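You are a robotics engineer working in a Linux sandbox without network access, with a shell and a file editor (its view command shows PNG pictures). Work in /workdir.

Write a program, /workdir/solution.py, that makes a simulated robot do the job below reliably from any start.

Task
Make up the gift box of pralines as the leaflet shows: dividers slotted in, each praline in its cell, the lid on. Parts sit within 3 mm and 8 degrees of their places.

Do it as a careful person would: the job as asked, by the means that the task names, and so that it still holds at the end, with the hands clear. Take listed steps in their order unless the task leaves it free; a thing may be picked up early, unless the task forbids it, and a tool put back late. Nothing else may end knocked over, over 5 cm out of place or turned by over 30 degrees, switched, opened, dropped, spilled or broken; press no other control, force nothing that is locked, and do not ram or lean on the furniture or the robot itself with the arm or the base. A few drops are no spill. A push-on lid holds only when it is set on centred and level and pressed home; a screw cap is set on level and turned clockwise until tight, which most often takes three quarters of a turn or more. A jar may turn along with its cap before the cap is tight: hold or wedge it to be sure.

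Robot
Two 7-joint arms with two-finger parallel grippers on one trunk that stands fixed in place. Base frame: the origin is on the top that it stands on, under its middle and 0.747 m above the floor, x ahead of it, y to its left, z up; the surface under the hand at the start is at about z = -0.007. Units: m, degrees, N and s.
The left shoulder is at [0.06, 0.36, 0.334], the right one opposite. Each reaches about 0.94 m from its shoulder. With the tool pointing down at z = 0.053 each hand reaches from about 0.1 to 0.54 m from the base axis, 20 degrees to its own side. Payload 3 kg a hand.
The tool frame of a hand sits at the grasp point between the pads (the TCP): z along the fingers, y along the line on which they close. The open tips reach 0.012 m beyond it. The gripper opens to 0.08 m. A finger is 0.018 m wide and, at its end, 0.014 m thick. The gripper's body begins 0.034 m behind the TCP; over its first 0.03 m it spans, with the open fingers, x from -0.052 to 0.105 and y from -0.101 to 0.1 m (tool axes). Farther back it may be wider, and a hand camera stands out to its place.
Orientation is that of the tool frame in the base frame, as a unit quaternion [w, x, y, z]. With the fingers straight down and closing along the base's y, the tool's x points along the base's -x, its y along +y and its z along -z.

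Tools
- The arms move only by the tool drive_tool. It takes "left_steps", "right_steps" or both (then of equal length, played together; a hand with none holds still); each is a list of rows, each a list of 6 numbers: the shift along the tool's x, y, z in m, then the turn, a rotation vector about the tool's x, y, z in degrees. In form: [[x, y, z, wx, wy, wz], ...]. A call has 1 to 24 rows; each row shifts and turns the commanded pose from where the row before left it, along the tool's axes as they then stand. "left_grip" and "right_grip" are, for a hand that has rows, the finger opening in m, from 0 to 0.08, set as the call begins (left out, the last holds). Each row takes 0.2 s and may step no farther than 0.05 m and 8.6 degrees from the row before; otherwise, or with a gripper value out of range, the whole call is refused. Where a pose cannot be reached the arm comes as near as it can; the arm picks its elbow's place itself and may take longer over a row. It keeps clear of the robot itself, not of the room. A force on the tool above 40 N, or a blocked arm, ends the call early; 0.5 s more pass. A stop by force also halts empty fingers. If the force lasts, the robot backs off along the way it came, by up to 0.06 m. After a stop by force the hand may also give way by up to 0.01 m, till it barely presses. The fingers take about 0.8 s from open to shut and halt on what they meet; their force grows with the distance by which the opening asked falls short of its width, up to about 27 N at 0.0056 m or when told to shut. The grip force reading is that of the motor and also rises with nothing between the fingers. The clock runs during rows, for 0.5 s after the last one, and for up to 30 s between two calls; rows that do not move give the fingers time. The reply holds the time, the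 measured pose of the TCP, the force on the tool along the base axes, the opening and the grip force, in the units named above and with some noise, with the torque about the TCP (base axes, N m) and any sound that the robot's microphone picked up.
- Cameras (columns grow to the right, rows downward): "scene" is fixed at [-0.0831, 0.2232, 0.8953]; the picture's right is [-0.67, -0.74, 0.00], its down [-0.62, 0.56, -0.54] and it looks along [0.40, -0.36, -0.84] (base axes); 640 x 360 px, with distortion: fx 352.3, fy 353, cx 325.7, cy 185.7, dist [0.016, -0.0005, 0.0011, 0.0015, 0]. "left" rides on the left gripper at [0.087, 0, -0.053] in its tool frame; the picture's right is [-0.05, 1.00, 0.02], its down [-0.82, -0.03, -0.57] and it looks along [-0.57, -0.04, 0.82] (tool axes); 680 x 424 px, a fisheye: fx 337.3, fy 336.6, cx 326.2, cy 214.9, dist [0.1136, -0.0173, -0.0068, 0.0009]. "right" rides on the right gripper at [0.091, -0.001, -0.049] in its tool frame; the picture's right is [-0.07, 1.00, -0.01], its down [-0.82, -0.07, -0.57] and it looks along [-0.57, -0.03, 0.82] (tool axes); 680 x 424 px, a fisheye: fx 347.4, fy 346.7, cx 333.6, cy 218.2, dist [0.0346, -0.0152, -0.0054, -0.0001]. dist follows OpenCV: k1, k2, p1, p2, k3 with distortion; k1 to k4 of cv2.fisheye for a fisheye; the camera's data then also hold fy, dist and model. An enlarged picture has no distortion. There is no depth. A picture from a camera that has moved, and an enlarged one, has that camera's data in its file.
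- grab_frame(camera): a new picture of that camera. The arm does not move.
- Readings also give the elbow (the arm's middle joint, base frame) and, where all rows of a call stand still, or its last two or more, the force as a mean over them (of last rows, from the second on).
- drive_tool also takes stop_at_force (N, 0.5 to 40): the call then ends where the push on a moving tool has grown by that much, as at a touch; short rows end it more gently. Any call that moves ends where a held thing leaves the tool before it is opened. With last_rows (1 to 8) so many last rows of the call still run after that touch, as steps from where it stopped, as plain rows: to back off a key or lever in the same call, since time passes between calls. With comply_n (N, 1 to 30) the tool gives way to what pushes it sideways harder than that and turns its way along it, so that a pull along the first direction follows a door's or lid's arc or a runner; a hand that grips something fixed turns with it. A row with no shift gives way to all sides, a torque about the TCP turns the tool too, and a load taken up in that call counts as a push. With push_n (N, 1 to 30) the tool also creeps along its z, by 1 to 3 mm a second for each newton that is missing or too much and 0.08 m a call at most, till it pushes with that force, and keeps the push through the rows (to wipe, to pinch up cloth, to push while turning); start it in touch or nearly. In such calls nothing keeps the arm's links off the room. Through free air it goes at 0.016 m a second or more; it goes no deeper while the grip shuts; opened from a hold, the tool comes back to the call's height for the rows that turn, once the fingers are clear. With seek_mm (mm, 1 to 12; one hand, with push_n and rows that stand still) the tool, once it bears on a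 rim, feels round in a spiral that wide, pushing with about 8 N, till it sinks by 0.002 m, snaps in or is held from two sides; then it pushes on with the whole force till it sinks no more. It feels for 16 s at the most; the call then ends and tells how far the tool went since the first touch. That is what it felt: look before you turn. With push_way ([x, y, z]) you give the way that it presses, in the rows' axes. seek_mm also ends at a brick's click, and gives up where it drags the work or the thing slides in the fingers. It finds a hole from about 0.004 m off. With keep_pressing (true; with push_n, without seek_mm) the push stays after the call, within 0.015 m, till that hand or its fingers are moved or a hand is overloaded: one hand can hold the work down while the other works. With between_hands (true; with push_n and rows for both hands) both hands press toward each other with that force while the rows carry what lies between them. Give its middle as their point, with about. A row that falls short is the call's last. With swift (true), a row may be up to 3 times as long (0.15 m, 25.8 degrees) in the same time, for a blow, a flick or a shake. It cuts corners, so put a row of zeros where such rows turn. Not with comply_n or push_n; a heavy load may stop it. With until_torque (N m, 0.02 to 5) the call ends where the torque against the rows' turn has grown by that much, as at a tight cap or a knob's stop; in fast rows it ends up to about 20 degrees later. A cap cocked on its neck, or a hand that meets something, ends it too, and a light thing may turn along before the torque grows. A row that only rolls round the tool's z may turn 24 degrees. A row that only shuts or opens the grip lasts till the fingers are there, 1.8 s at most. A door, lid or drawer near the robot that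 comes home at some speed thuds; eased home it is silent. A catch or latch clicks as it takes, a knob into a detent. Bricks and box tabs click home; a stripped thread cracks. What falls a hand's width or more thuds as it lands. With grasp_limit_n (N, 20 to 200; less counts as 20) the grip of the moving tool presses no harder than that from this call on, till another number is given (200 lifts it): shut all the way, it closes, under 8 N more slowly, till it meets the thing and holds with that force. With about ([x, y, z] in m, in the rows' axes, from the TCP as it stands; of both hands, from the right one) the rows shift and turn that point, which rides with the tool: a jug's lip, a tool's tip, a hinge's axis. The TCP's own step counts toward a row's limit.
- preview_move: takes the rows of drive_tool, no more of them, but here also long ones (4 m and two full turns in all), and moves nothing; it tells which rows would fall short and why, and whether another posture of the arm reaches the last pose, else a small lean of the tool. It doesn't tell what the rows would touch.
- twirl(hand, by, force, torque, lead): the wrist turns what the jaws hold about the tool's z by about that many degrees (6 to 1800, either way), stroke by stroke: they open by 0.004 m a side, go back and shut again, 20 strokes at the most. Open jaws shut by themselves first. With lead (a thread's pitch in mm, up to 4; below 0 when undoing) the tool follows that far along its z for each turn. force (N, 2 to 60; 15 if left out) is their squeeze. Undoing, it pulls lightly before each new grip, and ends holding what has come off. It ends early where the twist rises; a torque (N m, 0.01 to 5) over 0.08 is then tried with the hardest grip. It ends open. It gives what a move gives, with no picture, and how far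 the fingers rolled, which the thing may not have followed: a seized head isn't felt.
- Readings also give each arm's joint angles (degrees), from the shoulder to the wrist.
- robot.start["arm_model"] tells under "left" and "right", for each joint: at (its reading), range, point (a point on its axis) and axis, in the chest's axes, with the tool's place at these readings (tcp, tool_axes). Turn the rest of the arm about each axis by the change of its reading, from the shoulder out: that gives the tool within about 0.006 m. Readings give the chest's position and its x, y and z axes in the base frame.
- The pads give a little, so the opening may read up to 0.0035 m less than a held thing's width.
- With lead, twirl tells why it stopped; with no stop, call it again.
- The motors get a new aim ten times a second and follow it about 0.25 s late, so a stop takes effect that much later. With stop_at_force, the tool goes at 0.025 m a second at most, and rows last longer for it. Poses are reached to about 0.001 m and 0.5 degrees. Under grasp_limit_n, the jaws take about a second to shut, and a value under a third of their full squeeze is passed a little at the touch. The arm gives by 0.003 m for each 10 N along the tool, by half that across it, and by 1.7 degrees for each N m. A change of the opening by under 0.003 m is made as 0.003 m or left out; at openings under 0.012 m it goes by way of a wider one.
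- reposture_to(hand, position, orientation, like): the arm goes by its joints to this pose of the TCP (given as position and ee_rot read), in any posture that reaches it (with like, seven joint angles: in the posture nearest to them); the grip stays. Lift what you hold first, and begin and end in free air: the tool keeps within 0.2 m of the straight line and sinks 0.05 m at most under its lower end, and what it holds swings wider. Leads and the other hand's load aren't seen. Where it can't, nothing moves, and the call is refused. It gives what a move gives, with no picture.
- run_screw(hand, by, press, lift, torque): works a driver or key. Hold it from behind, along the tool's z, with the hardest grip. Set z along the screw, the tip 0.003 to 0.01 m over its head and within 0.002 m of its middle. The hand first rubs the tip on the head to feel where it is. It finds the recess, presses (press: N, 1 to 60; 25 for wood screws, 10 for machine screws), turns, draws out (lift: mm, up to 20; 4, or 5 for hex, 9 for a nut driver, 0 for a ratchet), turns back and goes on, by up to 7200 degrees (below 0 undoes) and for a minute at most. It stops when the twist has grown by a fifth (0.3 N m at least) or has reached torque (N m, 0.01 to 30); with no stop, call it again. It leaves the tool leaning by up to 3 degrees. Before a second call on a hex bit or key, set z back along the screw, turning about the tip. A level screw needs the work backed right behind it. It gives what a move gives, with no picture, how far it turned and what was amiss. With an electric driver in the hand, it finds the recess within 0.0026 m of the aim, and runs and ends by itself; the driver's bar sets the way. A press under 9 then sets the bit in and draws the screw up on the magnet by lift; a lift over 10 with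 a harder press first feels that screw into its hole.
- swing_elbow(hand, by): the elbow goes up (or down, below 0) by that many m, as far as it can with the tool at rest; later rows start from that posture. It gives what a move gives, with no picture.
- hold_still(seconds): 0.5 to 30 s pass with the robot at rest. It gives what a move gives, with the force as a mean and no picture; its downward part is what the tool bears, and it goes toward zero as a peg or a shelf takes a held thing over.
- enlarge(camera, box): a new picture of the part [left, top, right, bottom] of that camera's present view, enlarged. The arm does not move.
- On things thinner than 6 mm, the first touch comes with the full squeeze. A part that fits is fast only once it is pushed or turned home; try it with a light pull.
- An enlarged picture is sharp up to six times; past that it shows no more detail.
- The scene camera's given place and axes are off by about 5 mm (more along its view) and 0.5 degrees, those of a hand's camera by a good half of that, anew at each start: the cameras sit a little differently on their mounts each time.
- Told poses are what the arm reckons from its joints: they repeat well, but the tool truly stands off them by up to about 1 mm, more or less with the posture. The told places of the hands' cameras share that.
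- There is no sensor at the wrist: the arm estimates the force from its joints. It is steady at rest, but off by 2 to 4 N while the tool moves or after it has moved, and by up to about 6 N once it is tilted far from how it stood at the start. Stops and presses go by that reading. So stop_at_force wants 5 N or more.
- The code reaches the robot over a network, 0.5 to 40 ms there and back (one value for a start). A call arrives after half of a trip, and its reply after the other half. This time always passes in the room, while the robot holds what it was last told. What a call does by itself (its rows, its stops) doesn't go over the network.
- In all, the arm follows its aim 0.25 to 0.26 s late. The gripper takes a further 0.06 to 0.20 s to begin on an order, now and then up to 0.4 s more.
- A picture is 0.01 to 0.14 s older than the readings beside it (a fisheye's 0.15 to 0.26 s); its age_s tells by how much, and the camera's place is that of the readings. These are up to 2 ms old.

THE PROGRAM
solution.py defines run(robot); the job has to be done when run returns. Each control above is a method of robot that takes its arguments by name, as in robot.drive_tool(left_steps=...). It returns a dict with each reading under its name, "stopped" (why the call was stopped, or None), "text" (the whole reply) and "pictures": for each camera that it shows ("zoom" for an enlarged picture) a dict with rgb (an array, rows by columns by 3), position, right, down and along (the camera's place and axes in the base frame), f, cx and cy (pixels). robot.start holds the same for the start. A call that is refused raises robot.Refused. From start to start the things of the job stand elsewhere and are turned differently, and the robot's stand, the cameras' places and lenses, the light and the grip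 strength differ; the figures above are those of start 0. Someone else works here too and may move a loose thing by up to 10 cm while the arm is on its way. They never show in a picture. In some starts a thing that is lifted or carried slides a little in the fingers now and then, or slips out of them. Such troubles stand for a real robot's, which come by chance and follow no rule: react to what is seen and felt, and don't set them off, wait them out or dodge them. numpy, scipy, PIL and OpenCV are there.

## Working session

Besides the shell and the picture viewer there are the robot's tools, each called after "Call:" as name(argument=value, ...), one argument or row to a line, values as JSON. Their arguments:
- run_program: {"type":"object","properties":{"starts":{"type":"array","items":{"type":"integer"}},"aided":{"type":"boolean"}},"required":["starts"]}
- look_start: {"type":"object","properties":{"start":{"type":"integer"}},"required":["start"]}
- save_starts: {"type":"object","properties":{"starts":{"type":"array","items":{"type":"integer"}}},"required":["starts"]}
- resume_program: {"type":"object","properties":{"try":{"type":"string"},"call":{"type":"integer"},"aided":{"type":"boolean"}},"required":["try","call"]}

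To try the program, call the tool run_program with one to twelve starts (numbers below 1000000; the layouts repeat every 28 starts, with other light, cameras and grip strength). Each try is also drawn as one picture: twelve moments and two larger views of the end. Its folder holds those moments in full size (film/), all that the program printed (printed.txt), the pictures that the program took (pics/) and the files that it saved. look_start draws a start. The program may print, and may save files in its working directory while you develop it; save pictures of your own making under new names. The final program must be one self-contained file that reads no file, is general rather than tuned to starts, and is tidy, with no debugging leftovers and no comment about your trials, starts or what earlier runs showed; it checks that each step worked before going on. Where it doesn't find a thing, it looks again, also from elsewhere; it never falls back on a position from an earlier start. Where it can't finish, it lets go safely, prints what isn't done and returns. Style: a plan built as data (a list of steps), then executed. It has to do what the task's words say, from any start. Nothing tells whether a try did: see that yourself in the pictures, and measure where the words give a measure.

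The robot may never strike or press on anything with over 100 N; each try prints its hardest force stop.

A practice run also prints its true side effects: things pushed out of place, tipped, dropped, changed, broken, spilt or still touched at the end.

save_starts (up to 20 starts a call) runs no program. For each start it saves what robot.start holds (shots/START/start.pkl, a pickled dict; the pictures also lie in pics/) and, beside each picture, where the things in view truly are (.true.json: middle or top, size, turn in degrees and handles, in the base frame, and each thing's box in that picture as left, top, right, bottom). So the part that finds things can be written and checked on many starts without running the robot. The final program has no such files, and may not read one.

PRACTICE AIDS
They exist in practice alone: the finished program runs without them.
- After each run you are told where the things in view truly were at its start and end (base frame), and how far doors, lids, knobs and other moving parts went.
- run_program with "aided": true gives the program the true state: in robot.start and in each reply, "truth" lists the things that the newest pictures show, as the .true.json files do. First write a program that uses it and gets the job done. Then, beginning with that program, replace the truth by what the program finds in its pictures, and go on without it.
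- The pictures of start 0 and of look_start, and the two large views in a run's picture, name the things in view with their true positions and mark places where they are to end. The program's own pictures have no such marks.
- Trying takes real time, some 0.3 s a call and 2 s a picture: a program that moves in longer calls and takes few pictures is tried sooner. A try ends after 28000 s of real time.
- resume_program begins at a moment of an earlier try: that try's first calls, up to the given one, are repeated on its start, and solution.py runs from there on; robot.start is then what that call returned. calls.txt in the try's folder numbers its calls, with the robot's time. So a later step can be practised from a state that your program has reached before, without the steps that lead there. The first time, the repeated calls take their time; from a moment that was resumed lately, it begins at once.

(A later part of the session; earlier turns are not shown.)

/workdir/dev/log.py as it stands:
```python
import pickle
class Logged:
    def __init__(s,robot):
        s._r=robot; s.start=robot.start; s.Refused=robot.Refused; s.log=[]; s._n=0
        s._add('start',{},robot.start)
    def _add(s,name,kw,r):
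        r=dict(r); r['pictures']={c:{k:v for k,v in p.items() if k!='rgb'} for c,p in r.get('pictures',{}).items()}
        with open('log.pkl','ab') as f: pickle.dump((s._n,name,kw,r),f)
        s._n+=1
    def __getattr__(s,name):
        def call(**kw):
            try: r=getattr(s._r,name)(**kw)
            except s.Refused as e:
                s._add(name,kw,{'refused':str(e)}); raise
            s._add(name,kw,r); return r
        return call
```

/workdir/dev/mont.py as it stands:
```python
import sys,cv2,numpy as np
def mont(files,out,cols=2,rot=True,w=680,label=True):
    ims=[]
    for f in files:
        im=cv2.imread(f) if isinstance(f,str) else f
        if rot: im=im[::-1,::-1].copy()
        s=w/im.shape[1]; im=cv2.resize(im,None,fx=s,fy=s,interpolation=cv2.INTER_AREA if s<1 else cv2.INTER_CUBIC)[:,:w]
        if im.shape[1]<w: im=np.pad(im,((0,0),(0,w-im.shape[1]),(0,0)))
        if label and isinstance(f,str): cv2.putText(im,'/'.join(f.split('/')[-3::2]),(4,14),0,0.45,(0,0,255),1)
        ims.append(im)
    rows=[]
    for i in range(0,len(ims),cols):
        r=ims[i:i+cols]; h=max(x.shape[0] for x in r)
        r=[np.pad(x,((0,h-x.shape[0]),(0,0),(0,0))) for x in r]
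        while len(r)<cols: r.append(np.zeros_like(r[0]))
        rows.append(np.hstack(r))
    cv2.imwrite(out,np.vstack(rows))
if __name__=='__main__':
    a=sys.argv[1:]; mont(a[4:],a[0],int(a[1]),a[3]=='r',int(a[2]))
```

```bash
cd /workdir; wc -l src/*.py dev/hook.py dev/log.py dev/lib.py; tail -40 runs/011_start27/dbg.txt
```

```text
   90 src/a_geom.py
   75 src/b_shot.py
  141 src/c_track.py
  101 src/d_shapes.py
   64 src/e_find.py
  179 src/f_arm.py
   89 src/g_hand.py
  264 src/h_job.py
   40 dev/hook.py
   16 dev/log.py
   51 dev/lib.py
 1110 total
   #64 see_part p [397.3 363.   -5.2] yaw -90.00 tilt [-0.26 -0.14] s 1.0215 score 0.63 share 0.75 doubt [0.09 0.17 0.16 0.18 0.11 0.11]
   #66 see_part p [397.6 362.4  -4.9] yaw -90.11 tilt [-0.4   0.19] s 1.0215 score 0.57 share 0.64 doubt [0.07 0.18 0.14 0.17 0.1  0.1 ]
   #70 see_held p [378.3 285.7  48.1] yaw -0.41 tilt [ 0.21 -0.63] s 1.0215 score 0.84 share 0.60 doubt [0.34 0.11 0.49 0.36 0.49 0.18]
#71 place short divider cpu 11
   #74 see_held p [217.4 120.2  42.9] yaw 82.22 tilt [ 0.82 -0.13] s 1.0215 score 0.62 share 0.60 doubt [0.3  0.13 0.49 0.38 0.49 0.21]
   #74 see_box p [297.1 108.   -5.9] yaw -7.92 tilt [ 0.02 -0.25] s 1.0215 score 0.88 share 0.73 doubt [0.15 0.1  0.18 0.16 0.09 0.06]
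   #76 see_held p [215.4 118.4  17.6] yaw 82.28 tilt [ 0.75 -0.05] s 1.0215 score 0.76 share 0.61 doubt [0.32 0.1  0.49 0.37 0.49 0.18]
   #76 see_box p [297.3 107.7  -6.2] yaw -7.96 tilt [ 0.06 -0.3 ] s 1.0215 score 0.87 share 0.59 doubt [0.15 0.1  0.16 0.13 0.09 0.06]
   #85 see_box p [297.  108.2  -6.1] yaw -8.00 tilt [ 0.08 -0.19] s 1.0215 score 0.86 share 0.74 doubt [0.13 0.09 0.18 0.16 0.09 0.06]
#86 pick short divider cpu 11
#86 choose short divider cpu 11
    right [0.3788 0.3235 0.0027] lean -0 [ 36.  68.  48.  71. -51.  63. -92.]
   #90 see_part p [397.4 363.2  -4.6] yaw -89.81 tilt [-0.35  0.15] s 1.0215 score 0.63 share 0.79 doubt [0.09 0.19 0.15 0.18 0.09 0.12]
   #92 see_part p [397.5 363.2  -5.9] yaw -90.05 tilt [-0.33 -0.13] s 1.0215 score 0.62 share 0.70 doubt [0.07 0.18 0.12 0.16 0.08 0.11]
   #96 see_held p [378.4 324.6  46.1] yaw -0.31 tilt [ 0.16 -0.43] s 1.0215 score 0.85 share 0.61 doubt [0.33 0.1  0.49 0.36 0.49 0.18]
#97 place short divider cpu 11
   #100 see_held p [255.  114.2  42.5] yaw 82.49 tilt [0.62 0.34] s 1.0215 score 0.66 share 0.61 doubt [0.3  0.12 0.49 0.38 0.49 0.2 ]
   #100 see_box p [297.1 108.2  -5.5] yaw -8.01 tilt [-0.   -0.27] s 1.0215 score 0.87 share 0.84 doubt [0.22 0.07 0.12 0.12 0.08 0.04]
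   #102 see_held p [255.6 113.6  18.7] yaw 82.15 tilt [ 0.53 -0.41] s 1.0215 score 0.74 share 0.61 doubt [0.32 0.11 0.49 0.37 0.49 0.19]
   #102 see_box p [296.9 108.1  -5.5] yaw -7.98 tilt [ 0.02 -0.38] s 1.0215 score 0.87 share 0.71 doubt [0.25 0.07 0.12 0.11 0.07 0.04]
   #111 see_box p [296.5 108.5  -5.8] yaw -8.07 tilt [ 0.06 -0.26] s 1.0215 score 0.86 share 0.86 doubt [0.21 0.06 0.11 0.12 0.08 0.04]
#112 pick short divider cpu 12
#112 choose short divider cpu 12
    right [0.3789 0.3632 0.0015] lean -0 [ 49.  71.  36.  54. -38.  65. -99.]
   #117 see_part p [396.9 363.6  -5.7] yaw -90.00 tilt [-0.23 -0.11] s 1.0215 score 0.64 share 0.78 doubt [0.09 0.2  0.16 0.19 0.09 0.12]
   #119 see_part p [397.6 363.2  -5.2] yaw -89.92 tilt [-0.38  0.12] s 1.0215 score 0.60 share 0.69 doubt [0.08 0.19 0.15 0.18 0.08 0.12]
   #124 see_held p [378.6 363.6  46.9] yaw -0.24 tilt [ 0.24 -0.53] s 1.0215 score 0.85 share 0.60 doubt [0.34 0.11 0.49 0.36 0.49 0.18]
#125 place short divider cpu 12
   #129 see_held p [296.  108.1  42.5] yaw 82.23 tilt [ 1.23 -0.04] s 1.0215 score 0.66 share 0.61 doubt [0.3  0.12 0.49 0.38 0.49 0.2 ]
   #129 see_box p [296.9 108.4  -5.6] yaw -8.09 tilt [ 0.03 -0.39] s 1.0215 score 0.86 share 0.92 doubt [0.24 0.05 0.08 0.1  0.08 0.04]
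   #131 see_held p [296.4 108.1  18.7] yaw 82.38 tilt [ 0.44 -0.72] s 1.0215 score 0.76 share 0.62 doubt [0.32 0.1  0.43 0.37 0.45 0.18]
   #131 see_box p [296.9 108.3  -5.7] yaw -8.10 tilt [-0.02 -0.36] s 1.0215 score 0.86 share 0.75 doubt [0.28 0.06 0.09 0.1  0.07 0.04]
   #137 see_box p [296.8 108.3  -5.8] yaw -8.07 tilt [ 0.02 -0.51] s 1.0215 score 0.85 share 0.93 doubt [0.24 0.05 0.08 0.1  0.08 0.04]
#138 pick short divider cpu 12
#138 choose short divider cpu 12
    right [0.3789 0.4021 0.0021] lean 32 [ 70.  71.  10.  48. -47.  60. -83.]
   #143 see_part p [397.8 363.3  -4.4] yaw -89.99 tilt [-0.08  0.13] s 1.0215 score 0.70 share 0.89 doubt [0.1  0.14 0.18 0.22 0.1  0.08]
   #145 see_part p [397.6 363.5  -5. ] yaw -89.90 tilt [-0.04  0.14] s 1.0215 score 0.70 share 0.75 doubt [0.09 0.16 0.16 0.21 0.09 0.08]
!! #150 pick: the right hand did not get to its place
END cpu 14
```

```bash
cd /workdir; cat src/g_hand.py src/h_job.py
```

```text
# ---------------------------------------------------------------- driving a hand

class Setback(Exception):
    """Something did not go as planned; the step is taken up again."""


class Hand:
    def __init__(self, robot, side):
        self.robot, self.side = robot, side
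        self.note(robot.start)
        self.told_mount = self.mount = inverse(self.pose) @ told_camera(self.picture())

    def note(self, reply):
        w, x, y, z = reply[f"{self.side}_ee_rot"]
        self.pose = frame(reply[f"{self.side}_position"], Rotation.from_quat([x, y, z, w]).as_matrix())
        self.posture = np.array(reply[f"{self.side}_joint angles"], float)
        self.opening, self.stopped = reply[f"{self.side}_opening"], reply["stopped"]

    def drive(self, rows, grip=None, **options):
        if grip is not None:
            options[f"{self.side}_grip"] = float(grip)
        self.note(self.robot.drive_tool(**{f"{self.side}_steps": np.asarray(rows, float).tolist()}, **options))

    def grip(self, opening, **options):
        self.drive(np.zeros((1, 6)), opening, **options)

    def move(self, goal, pace=0.02, **options):
        """Go straight to a pose, at most pace metres a row."""
        step = step_of(inverse(self.pose) @ goal)
        count = int(np.clip(np.ceil(max(length(step[:3]) / pace, length(step[3:]) / 6)), 1, 23))
        poses = [nudge(step * min(k, count) / count) for k in range(count + 2)]
        self.drive([step_of(inverse(a) @ b) for a, b in zip(poses, poses[1:])], **options)

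    def align(self, goal, within=0.3 * MM, **options):
        """Go to a pose and make up for what the arm falls short."""
        for _ in range(5):
            self.move(goal, **options)
            miss = self.pose[:3, 3] - goal[:3, 3]
            if self.stopped or max(length(miss * [1, 1, 0.5]), 0.002 * apart(self.pose, goal)[1]) < within:
                break
        if np.any(np.greater(apart(self.pose, goal), (within + 0.003, 2))):
            raise Setback(f"the {self.side} hand did not get to its place")

    def travel(self, goal, room, load=NO_BALLS):
        """Go by the joints to a posture."""
        for attempt in range(8):
            way = room.path(self.posture, goal, load, attempt)
            try:
                for q in [] if way is None else corners_on(way):
                    pose = tool_pose(self.side, q)
                    x, y, z, w = Rotation.from_matrix(pose[:3, :3]).as_quat().tolist()
                    self.note(self.robot.reposture_to(hand=self.side, position=pose[:3, 3].tolist(),
                                                      orientation=[w, x, y, z], like=q.tolist()))
                    if self.stopped:
                        raise Setback(f"the {self.side} arm was stopped on its way: {self.stopped}")
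            except self.robot.Refused:
                continue
            if way is not None:
                return
        raise Setback(f"no way was found for the {self.side} arm")

    def picture(self, window=None):
        if window is None:
            return self.robot.grab_frame(camera=self.side)["pictures"][self.side]
        return self.robot.enlarge(camera=self.side, box=window)["pictures"]["zoom"]

    def look(self, window=None):
        picture = self.picture(window)
        return Shot(picture, told_camera(picture) @ inverse(self.told_mount), self.mount, self.opening)

    def look_closer(self, shot, points, margin=12):
        """An enlarged picture of the part of the present view that shows the points."""
        pixels = shot.pixels(points)
        middle, half = (pixels.max(0) + pixels.min(0)) / 2, np.ptp(pixels, axis=0) / 2 + margin
        size = np.array(shot.tones.shape[1::-1])
        low = np.clip(middle - half, 0, size - 40)
        return self.look([int(v) for v in (*low, *np.clip(middle + half, low + 40, size))])

    def calibrate(self):
        """Find where the camera truly sits from where it sees the finger pads."""
        pads = pads_shape(self.opening)
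        shot = self.look_closer(self.look(), carry(self.pose, pads(None)[:, :3]), 45)
        shot.screens = []
        fit = best_of(track(shot, pads, shot.tool, 1.0, [slack, slack, slack, 0.3, 0.3, 0.3, 0]) for slack in (0.003, 0.004, 0.006))
        if fit.score > 0.7:
            self.mount = inverse(fit.pose) @ shot.camera
        return fit.score > 0.7


# ---------------------------------------------------------------- the plan

# holds: (place along the part, height of the finger tips) in mm; turns, seat_turns: the turns of the
# hand at which the part is taken and set down; gape, width: the opening before the grip and in it.
Kind = namedtuple("Kind", "body shape holds turns seat_turns gape width squeeze")
KINDS = {
    "long divider": Kind(LONG, divider_shape(LONG), [(0, 4), (20, 4), (-20, 4)], (0, 180), (0, 180), 0.02, 0.003, 200),
    "short divider": Kind(SHORT, divider_shape(SHORT), [(20, 4), (-20, 4), (25, 5), (-25, 5)], (0, 180), (0, 180), 0.02, 0.003, 200),
    "lid": Kind(LID, lid_shape, [(0, 36)], (90, 270), (0, 180), 0.045, 0.023, 200),
    **{flavour: Kind(PRALINE, praline_shape(np.sign(tones[3]) * BRIGHT if tones[3] else None), [(0, 13.8)],
                     range(0, 360, 20), (45, 135, 225, 315), 0.038, 0.023, 20) for flavour, tones in FLAVOURS.items()}}
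LEANS = (0, 12, -10, 22, -18, 32, 42)

# The leaflet's view from above, and the order in which it has the pralines put in.
FROM_ABOVE = (("orange", "milk", "pistachio", "cherry", "white", "dark"),
              ("dark", "white", "cherry", "pistachio", "milk", "orange"))
FILLING_ORDER = ("white", "dark", "pistachio", "cherry", "orange", "milk")

Step = namedtuple("Step", "kind seat")


def make_plan():
    """The steps in the leaflet's order; a seat is a pose in the box's frame."""
    return [Step("long divider", flat(0, 0, FLOOR)),
            *(Step("short divider", flat(k * CELL, 0, FLOOR, 90)) for k in range(-2, 3)),
            *(Step(flavour, flat((row.index(flavour) - 2.5) * CELL, (0.5 - k) * CELL, FLOOR))
              for flavour in FILLING_ORDER for k, row in enumerate(FROM_ABOVE)),
            Step("lid", flat(0, 0, FLANGE[1, 2]))]


# ---------------------------------------------------------------- carrying it out

HIGH = 0.38
LOOKOUTS = (("left", 0.40, 0.36, 32), ("left", 0.42, 0.12, 15), ("right", 0.38, -0.36, 32), ("right", 0.36, -0.2, 3))
REST = np.array([-35.0, -25, 0, 140, 0, 65, -35])


class Part:
    def __init__(self, name, pose):
        self.name, self.kind, self.pose = name, KINDS[name], pose


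class Job:
    def __init__(self, robot):
        self.hands = {side: Hand(robot, side) for side in ("left", "right")}
        self.hand = self.hands["left"]
        self.table, self.scale = 0.0, 1.0
        self.box = self.rack = self.leaflet = self.held = self.in_hand = None
        self.loose, self.done = [], []

    def sized(self, pose):
        return frame(pose[:3, 3] * self.scale, pose[:3, :3])

    def level(self, pose):
        return flat(*pose[:3, 3], yaw_of(pose))

    def room(self, hand):
        blocks = [(part.pose, body * self.scale) for part in self.loose
                  for body in ([LID, BOW] if part.name == "lid" else [part.kind.body])]
        if self.box is not None:
            blocks.append((self.box, block(131, 51, 0, 30) * self.scale))
        if self.leaflet is not None:
            blocks.append((self.leaflet.pose @ LEAFLET_FACE, LEAFLET * self.leaflet.scale * [1.02, 1.02, 4]))
        other = next(other for other in self.hands.values() if other is not hand)
        return Room(hand.side, other.posture, self.table, blocks)

    def load(self):
        """Balls that cover the fingers and what they hold, in the tool's frame."""
        balls = [(0, side * (self.hand.opening / 2 + y), z, r) for side in (1, -1) for y, z, r in ((0.007, 0.002, 0.011), (0.022, -0.02, 0.016))]
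        if self.held is not None:
            body = self.held.kind.body * self.scale
            radius = body[1, 2] / 2
            spans = [np.linspace(-half, half, 1 + int(half / 0.018)) for half in np.maximum(body[1, :2] - radius, 0)]
            balls += [(*carry(self.in_hand, (x, y, radius)), radius) for x, y in itertools.product(*spans)]
        return np.array(balls)

    def take_up(self, hand):
        """Work with this hand from now on; the other one goes out of the way."""
        if hand is not self.hand:
            self.hand.travel(REST, self.room(self.hand), self.load())
            self.hand = hand

    def go_over(self, poses, rise):
        """Bring the tool so far over the handiest of the poses."""
        room, best = self.room(self.hand), (np.inf, None, None)
        for k, pose in enumerate(poses):
            q, cost = room.stances(pose, rise)
            cost = cost + length(q - self.hand.posture) / 100
            if cost.min(initial=np.inf) < best[0]:
                best = cost.min(), q[cost.argmin()], k
        if best[1] is None:
            raise Setback(f"the {self.hand.side} hand does not reach the place")
        self.hand.travel(best[1], room, self.load())
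        return best[2]

    def view(self, place, distance):
        """A picture of a place from nearly straight above it."""
        poses = []
        for yaw, lean in itertools.product(range(-90, 91, 30), (32, 20)):
            camera = turned(2, yaw) @ DOWN @ turned(1, lean) @ self.hand.mount
            poses.append(frame(place - distance * camera[:3, 2] + 0.15 * distance * camera[:3, 1], camera[:3, :3]) @ inverse(self.hand.mount))
        self.go_over(poses, 0)
        self.hand.grip(None)
        return self.hand.look()

    def survey(self):
        for hand in self.hands.values():
            hand.move(raised(hand.pose, max(HIGH - hand.pose[2, 3], 0)), grip=0.08)
        shots = []
        for side, x, y, lean in LOOKOUTS:
            self.take_up(self.hands[side])
            self.go_over([flat(x, y, HIGH) @ DOWN @ turned(1, lean)], 0)
            self.hand.grip(None)
            if self.hand.mount is self.hand.told_mount:
                self.hand.calibrate()
            shots.append(self.hand.look())
        self.leaflet = best_of(find_leaflet(shot, self.table - 0.005) for shot in shots[1::2])
        box = best_of(find_flat(shot, BOX_STENCIL, box_outline, 0.012, self.table, 1.0, (0.3, 0), 0.3) for shot in shots)
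        self.take_up(self.hands["left" if box.pose[1, 3] < 0 else "right"])
        heights = []
        for distance in (0.45, 0.22):
            shot = self.view(box.pose[:3, 3], distance)
            shot = self.hand.look_closer(shot, carry(box.pose, corners_of(FLANGE) * box.scale))
            box = track(shot, box_shape, self.level(box.pose), box.scale, [0.004, 0.004, 0.01, 0.4, 0.4, 1, 0])
            heights.append((shot.eye[2], (shot.eye[2] - box.pose[2, 3]) / box.scale))
        self.scale, self.table = np.polyfit(*np.transpose(heights)[::-1], 1)
        self.box = flat(*box.pose[:2, 3], self.table, yaw_of(box.pose))
        seats = range(len(RACK_SEATS))
        rack = best_of(find_flat(shot, rack_stencil(seats), rack_shape(seats), 0.014, self.table, self.scale, (0.3, 0.3), 0.33, True) for shot in shots[:2])
        lid = best_of(find_flat(shot, LID_STENCIL, lid_shape, 0.03, self.table, self.scale, (0.5, 0.3), 0.3) for shot in shots[:2])
        self.rack = flat(*rack.pose[:2, 3], self.table, yaw_of(rack.pose))
        self.loose = [Part("short divider" if k else "long divider", self.rack @ self.sized(RACK_SEATS[k])) for k in seats]
        self.racked = dict(zip(seats, self.loose))
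        self.loose.append(Part("lid", flat(*lid.pose[:2, 3], self.table, yaw_of(lid.pose))))
        shots[2].screens.append((self.leaflet.pose @ LEAFLET_FACE, [LEAFLET * self.leaflet.scale]))
        found = find_pralines(shots[2], self.table + TRAY_FLOOR, self.scale, (0.3, -0.3), 0.38)
        for flavour in FLAVOURS:
            self.loose += [Part(*entry) for entry in found if entry[0] == flavour][:2]

    def hold(self, along, tips, lean):
        """The tool's pose in the frame of a part that it holds across its length."""
        tool = DOWN @ turned(1, lean) @ frame((0, 0, -6 * MM))
        lowest = carry(tool, np.array([[5, 0, 12.4], [9, 0, 9.5], [-5, 0, 12.4], [-9, 0, 9.5]]) * MM)[:, 2].min()
        return frame((along * MM * self.scale, 0, tips * MM * self.scale - lowest)) @ tool

    def finger_room(self, part, tool):
        """How far the open fingers stay from the pralines round a part."""
        middles = [other.pose[:3, 3] + [0, 0, 0.02] for other in self.loose if other is not part and other.name in FLAVOURS]
        local = np.abs(carry(inverse(tool), np.reshape(middles, (-1, 3))))
        beyond = np.abs(local[:, :2] - [0, part.kind.gape / 2 + 0.007]) - [0.009, 0.007]
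        return length(np.maximum(beyond, 0)).min(initial=1) - 0.013 * self.scale

    def choose(self, step):
        """The handiest way to do a step: the part, the hand, its pose in the part's frame and its posture."""
        kind, seat = KINDS[step.kind], self.box @ self.sized(step.seat)
        options = sorted(((abs(lean) / 12 + 0.4 * k + 0.5 * (hand is not self.hand), hand, self.hold(*hold, lean))
                          for hand in self.hands.values() for lean in LEANS for k, hold in enumerate(kind.holds)), key=lambda option: option[0])
        least, best = np.inf, None
        for penalty, hand, hold in options:
            if penalty + 1.5 > least:
                break
            room = self.room(hand)
            ends, end_cost = map(np.concatenate, zip(*(room.stances(seat @ turned(2, kind.turns[0] + turn) @ hold, RISE) for turn in kind.seat_turns)))
            if penalty + end_cost.min(initial=np.inf) + 1.5 >= least:
                continue
            for part, turn in itertools.product([part for part in self.loose if part.name == step.kind], kind.turns):
                grasp = turned(2, turn) @ hold
                crowding = max(0.007 - self.finger_room(part, part.pose @ grasp), 0) / 0.002
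                q, cost = room.stances(part.pose @ grasp, RISE)
                cost += penalty + crowding ** 2 + length(q - hand.posture) / 250 + (end_cost + length(q[:, None] - ends) / 120).min(1)
                if cost.min(initial=np.inf) < least:
                    least, best = cost.min(), (part, hand, grasp, q[cost.argmin()])
        if best is None:
            raise Setback(f"no hand reaches both the {step.kind} and its place")
        return best

    def see_part(self, shot, part):
        """Bring a loose part's pose up to date; False if it is not where it was."""
        if part in self.racked.values():
            fit = track(shot, rack_shape(list(self.racked)), self.rack, self.scale, [0.003, 0.003, 0.001, 0.3, 0.3, 1, 0])
            if fit.score < 0.45:
                return False
            self.rack = self.level(fit.pose)
            for k, divider in self.racked.items():
                divider.pose = self.level(fit.pose @ self.sized(RACK_SEATS[k]))
            return True
        fit = track(shot, part.kind.shape, part.pose, self.scale, [0.003, 0.003, 0.0007, 0.3, 0.3, 0 if part.name in FLAVOURS else 1, 0])
        if fit.score < 0.5:
            return False
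        part.pose = self.level(fit.pose)
        return True

    def see_held(self, shot):
        kind = self.held.kind
        fit = track(shot, kind.shape, shot.tool @ self.in_hand, self.scale, [0.001, 0.001, 0.0005, 0.5, 0.5, 0 if self.held.name in FLAVOURS else 0.5, 0])
        if fit.score > 0.4:
            self.in_hand = inverse(shot.tool) @ fit.pose

    def see_box(self, shot):
        screens = [(self.box @ self.sized(step.seat), [KINDS[step.kind].body * self.scale]) for step in self.done]
        if self.held is not None:
            screens.append((shot.tool @ self.in_hand, [self.held.kind.body * self.scale]))
        fit = track(shot, box_shape, self.box, self.scale, [0.002, 0.002, 0.001, 0.3, 0.3, 1, 0], screens)
        if fit.score < 0.45:
            raise Setback("the box is not where it was")
        self.box = self.level(fit.pose)
        return fit.pose

    def pick(self, step):
        part, hand, grasp, posture = self.choose(step)
        self.take_up(hand)
        hand.grip(part.kind.gape)
        hand.travel(posture, self.room(hand), self.load())
        for rise in (RISE, 0.02):
            hand.move(raised(part.pose @ grasp, rise))
            if not self.see_part(hand.look(), part):
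                raise Setback(f"the {part.name} is not where it was")
        hand.align(part.pose @ grasp, 0.7 * MM, pace=0.005, stop_at_force=10)
        before = hand.pose
        hand.grip(0, grasp_limit_n=part.kind.squeeze)
        if abs(hand.opening - part.kind.width) > 0.001 + 0.2 * part.kind.width:
            raise Setback(f"the fingers missed the {part.name}")
        self.loose.remove(part)
        self.racked = {k: divider for k, divider in self.racked.items() if divider is not part}
        if part.name in FLAVOURS:
            part.pose = flat(*part.pose[:3, 3], yaw_of(before))
        self.held, self.in_hand = part, inverse(before) @ part.pose
        hand.move(raised(hand.pose, RISE), 0.01)
        if hand.stopped:
            raise Setback(hand.stopped)
        self.see_held(hand.look())

    def place(self, step):
        hand, kind = self.hand, self.held.kind
        seats = [self.sized(step.seat) @ turned(2, turn) for turn in kind.seat_turns]
        seat = seats[self.go_over([self.box @ seat @ inverse(self.in_hand) for seat in seats], RISE)]
        box = self.box
        clear = (RIM - FLOOR) * self.scale + 0.003
        for rise in (RISE, clear + 0.003):
            hand.move(raised(box @ seat @ inverse(self.in_hand), rise), 0.01)
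            if hand.stopped:
                raise Setback(hand.stopped)
            shot = hand.look()
            self.see_held(shot)
            box = self.see_box(shot)
        goal = box @ seat @ inverse(self.in_hand)
        hand.align(raised(goal, clear), 0.7 * MM if step.kind in FLAVOURS else 0.3 * MM)
        hand.move(raised(goal, -0.001), 0.003, stop_at_force=7)
        hand.grip(hand.opening + 0.01)
        self.held = None
        hand.move(raised(hand.pose, RISE), 0.01)
        self.done.append(step)
        self.see_box(hand.look())


RISE = 0.045


def run(robot):
    job = Job(robot)
    job.survey()
    for step in make_plan():
        job.pick(step)
        job.place(step)
```

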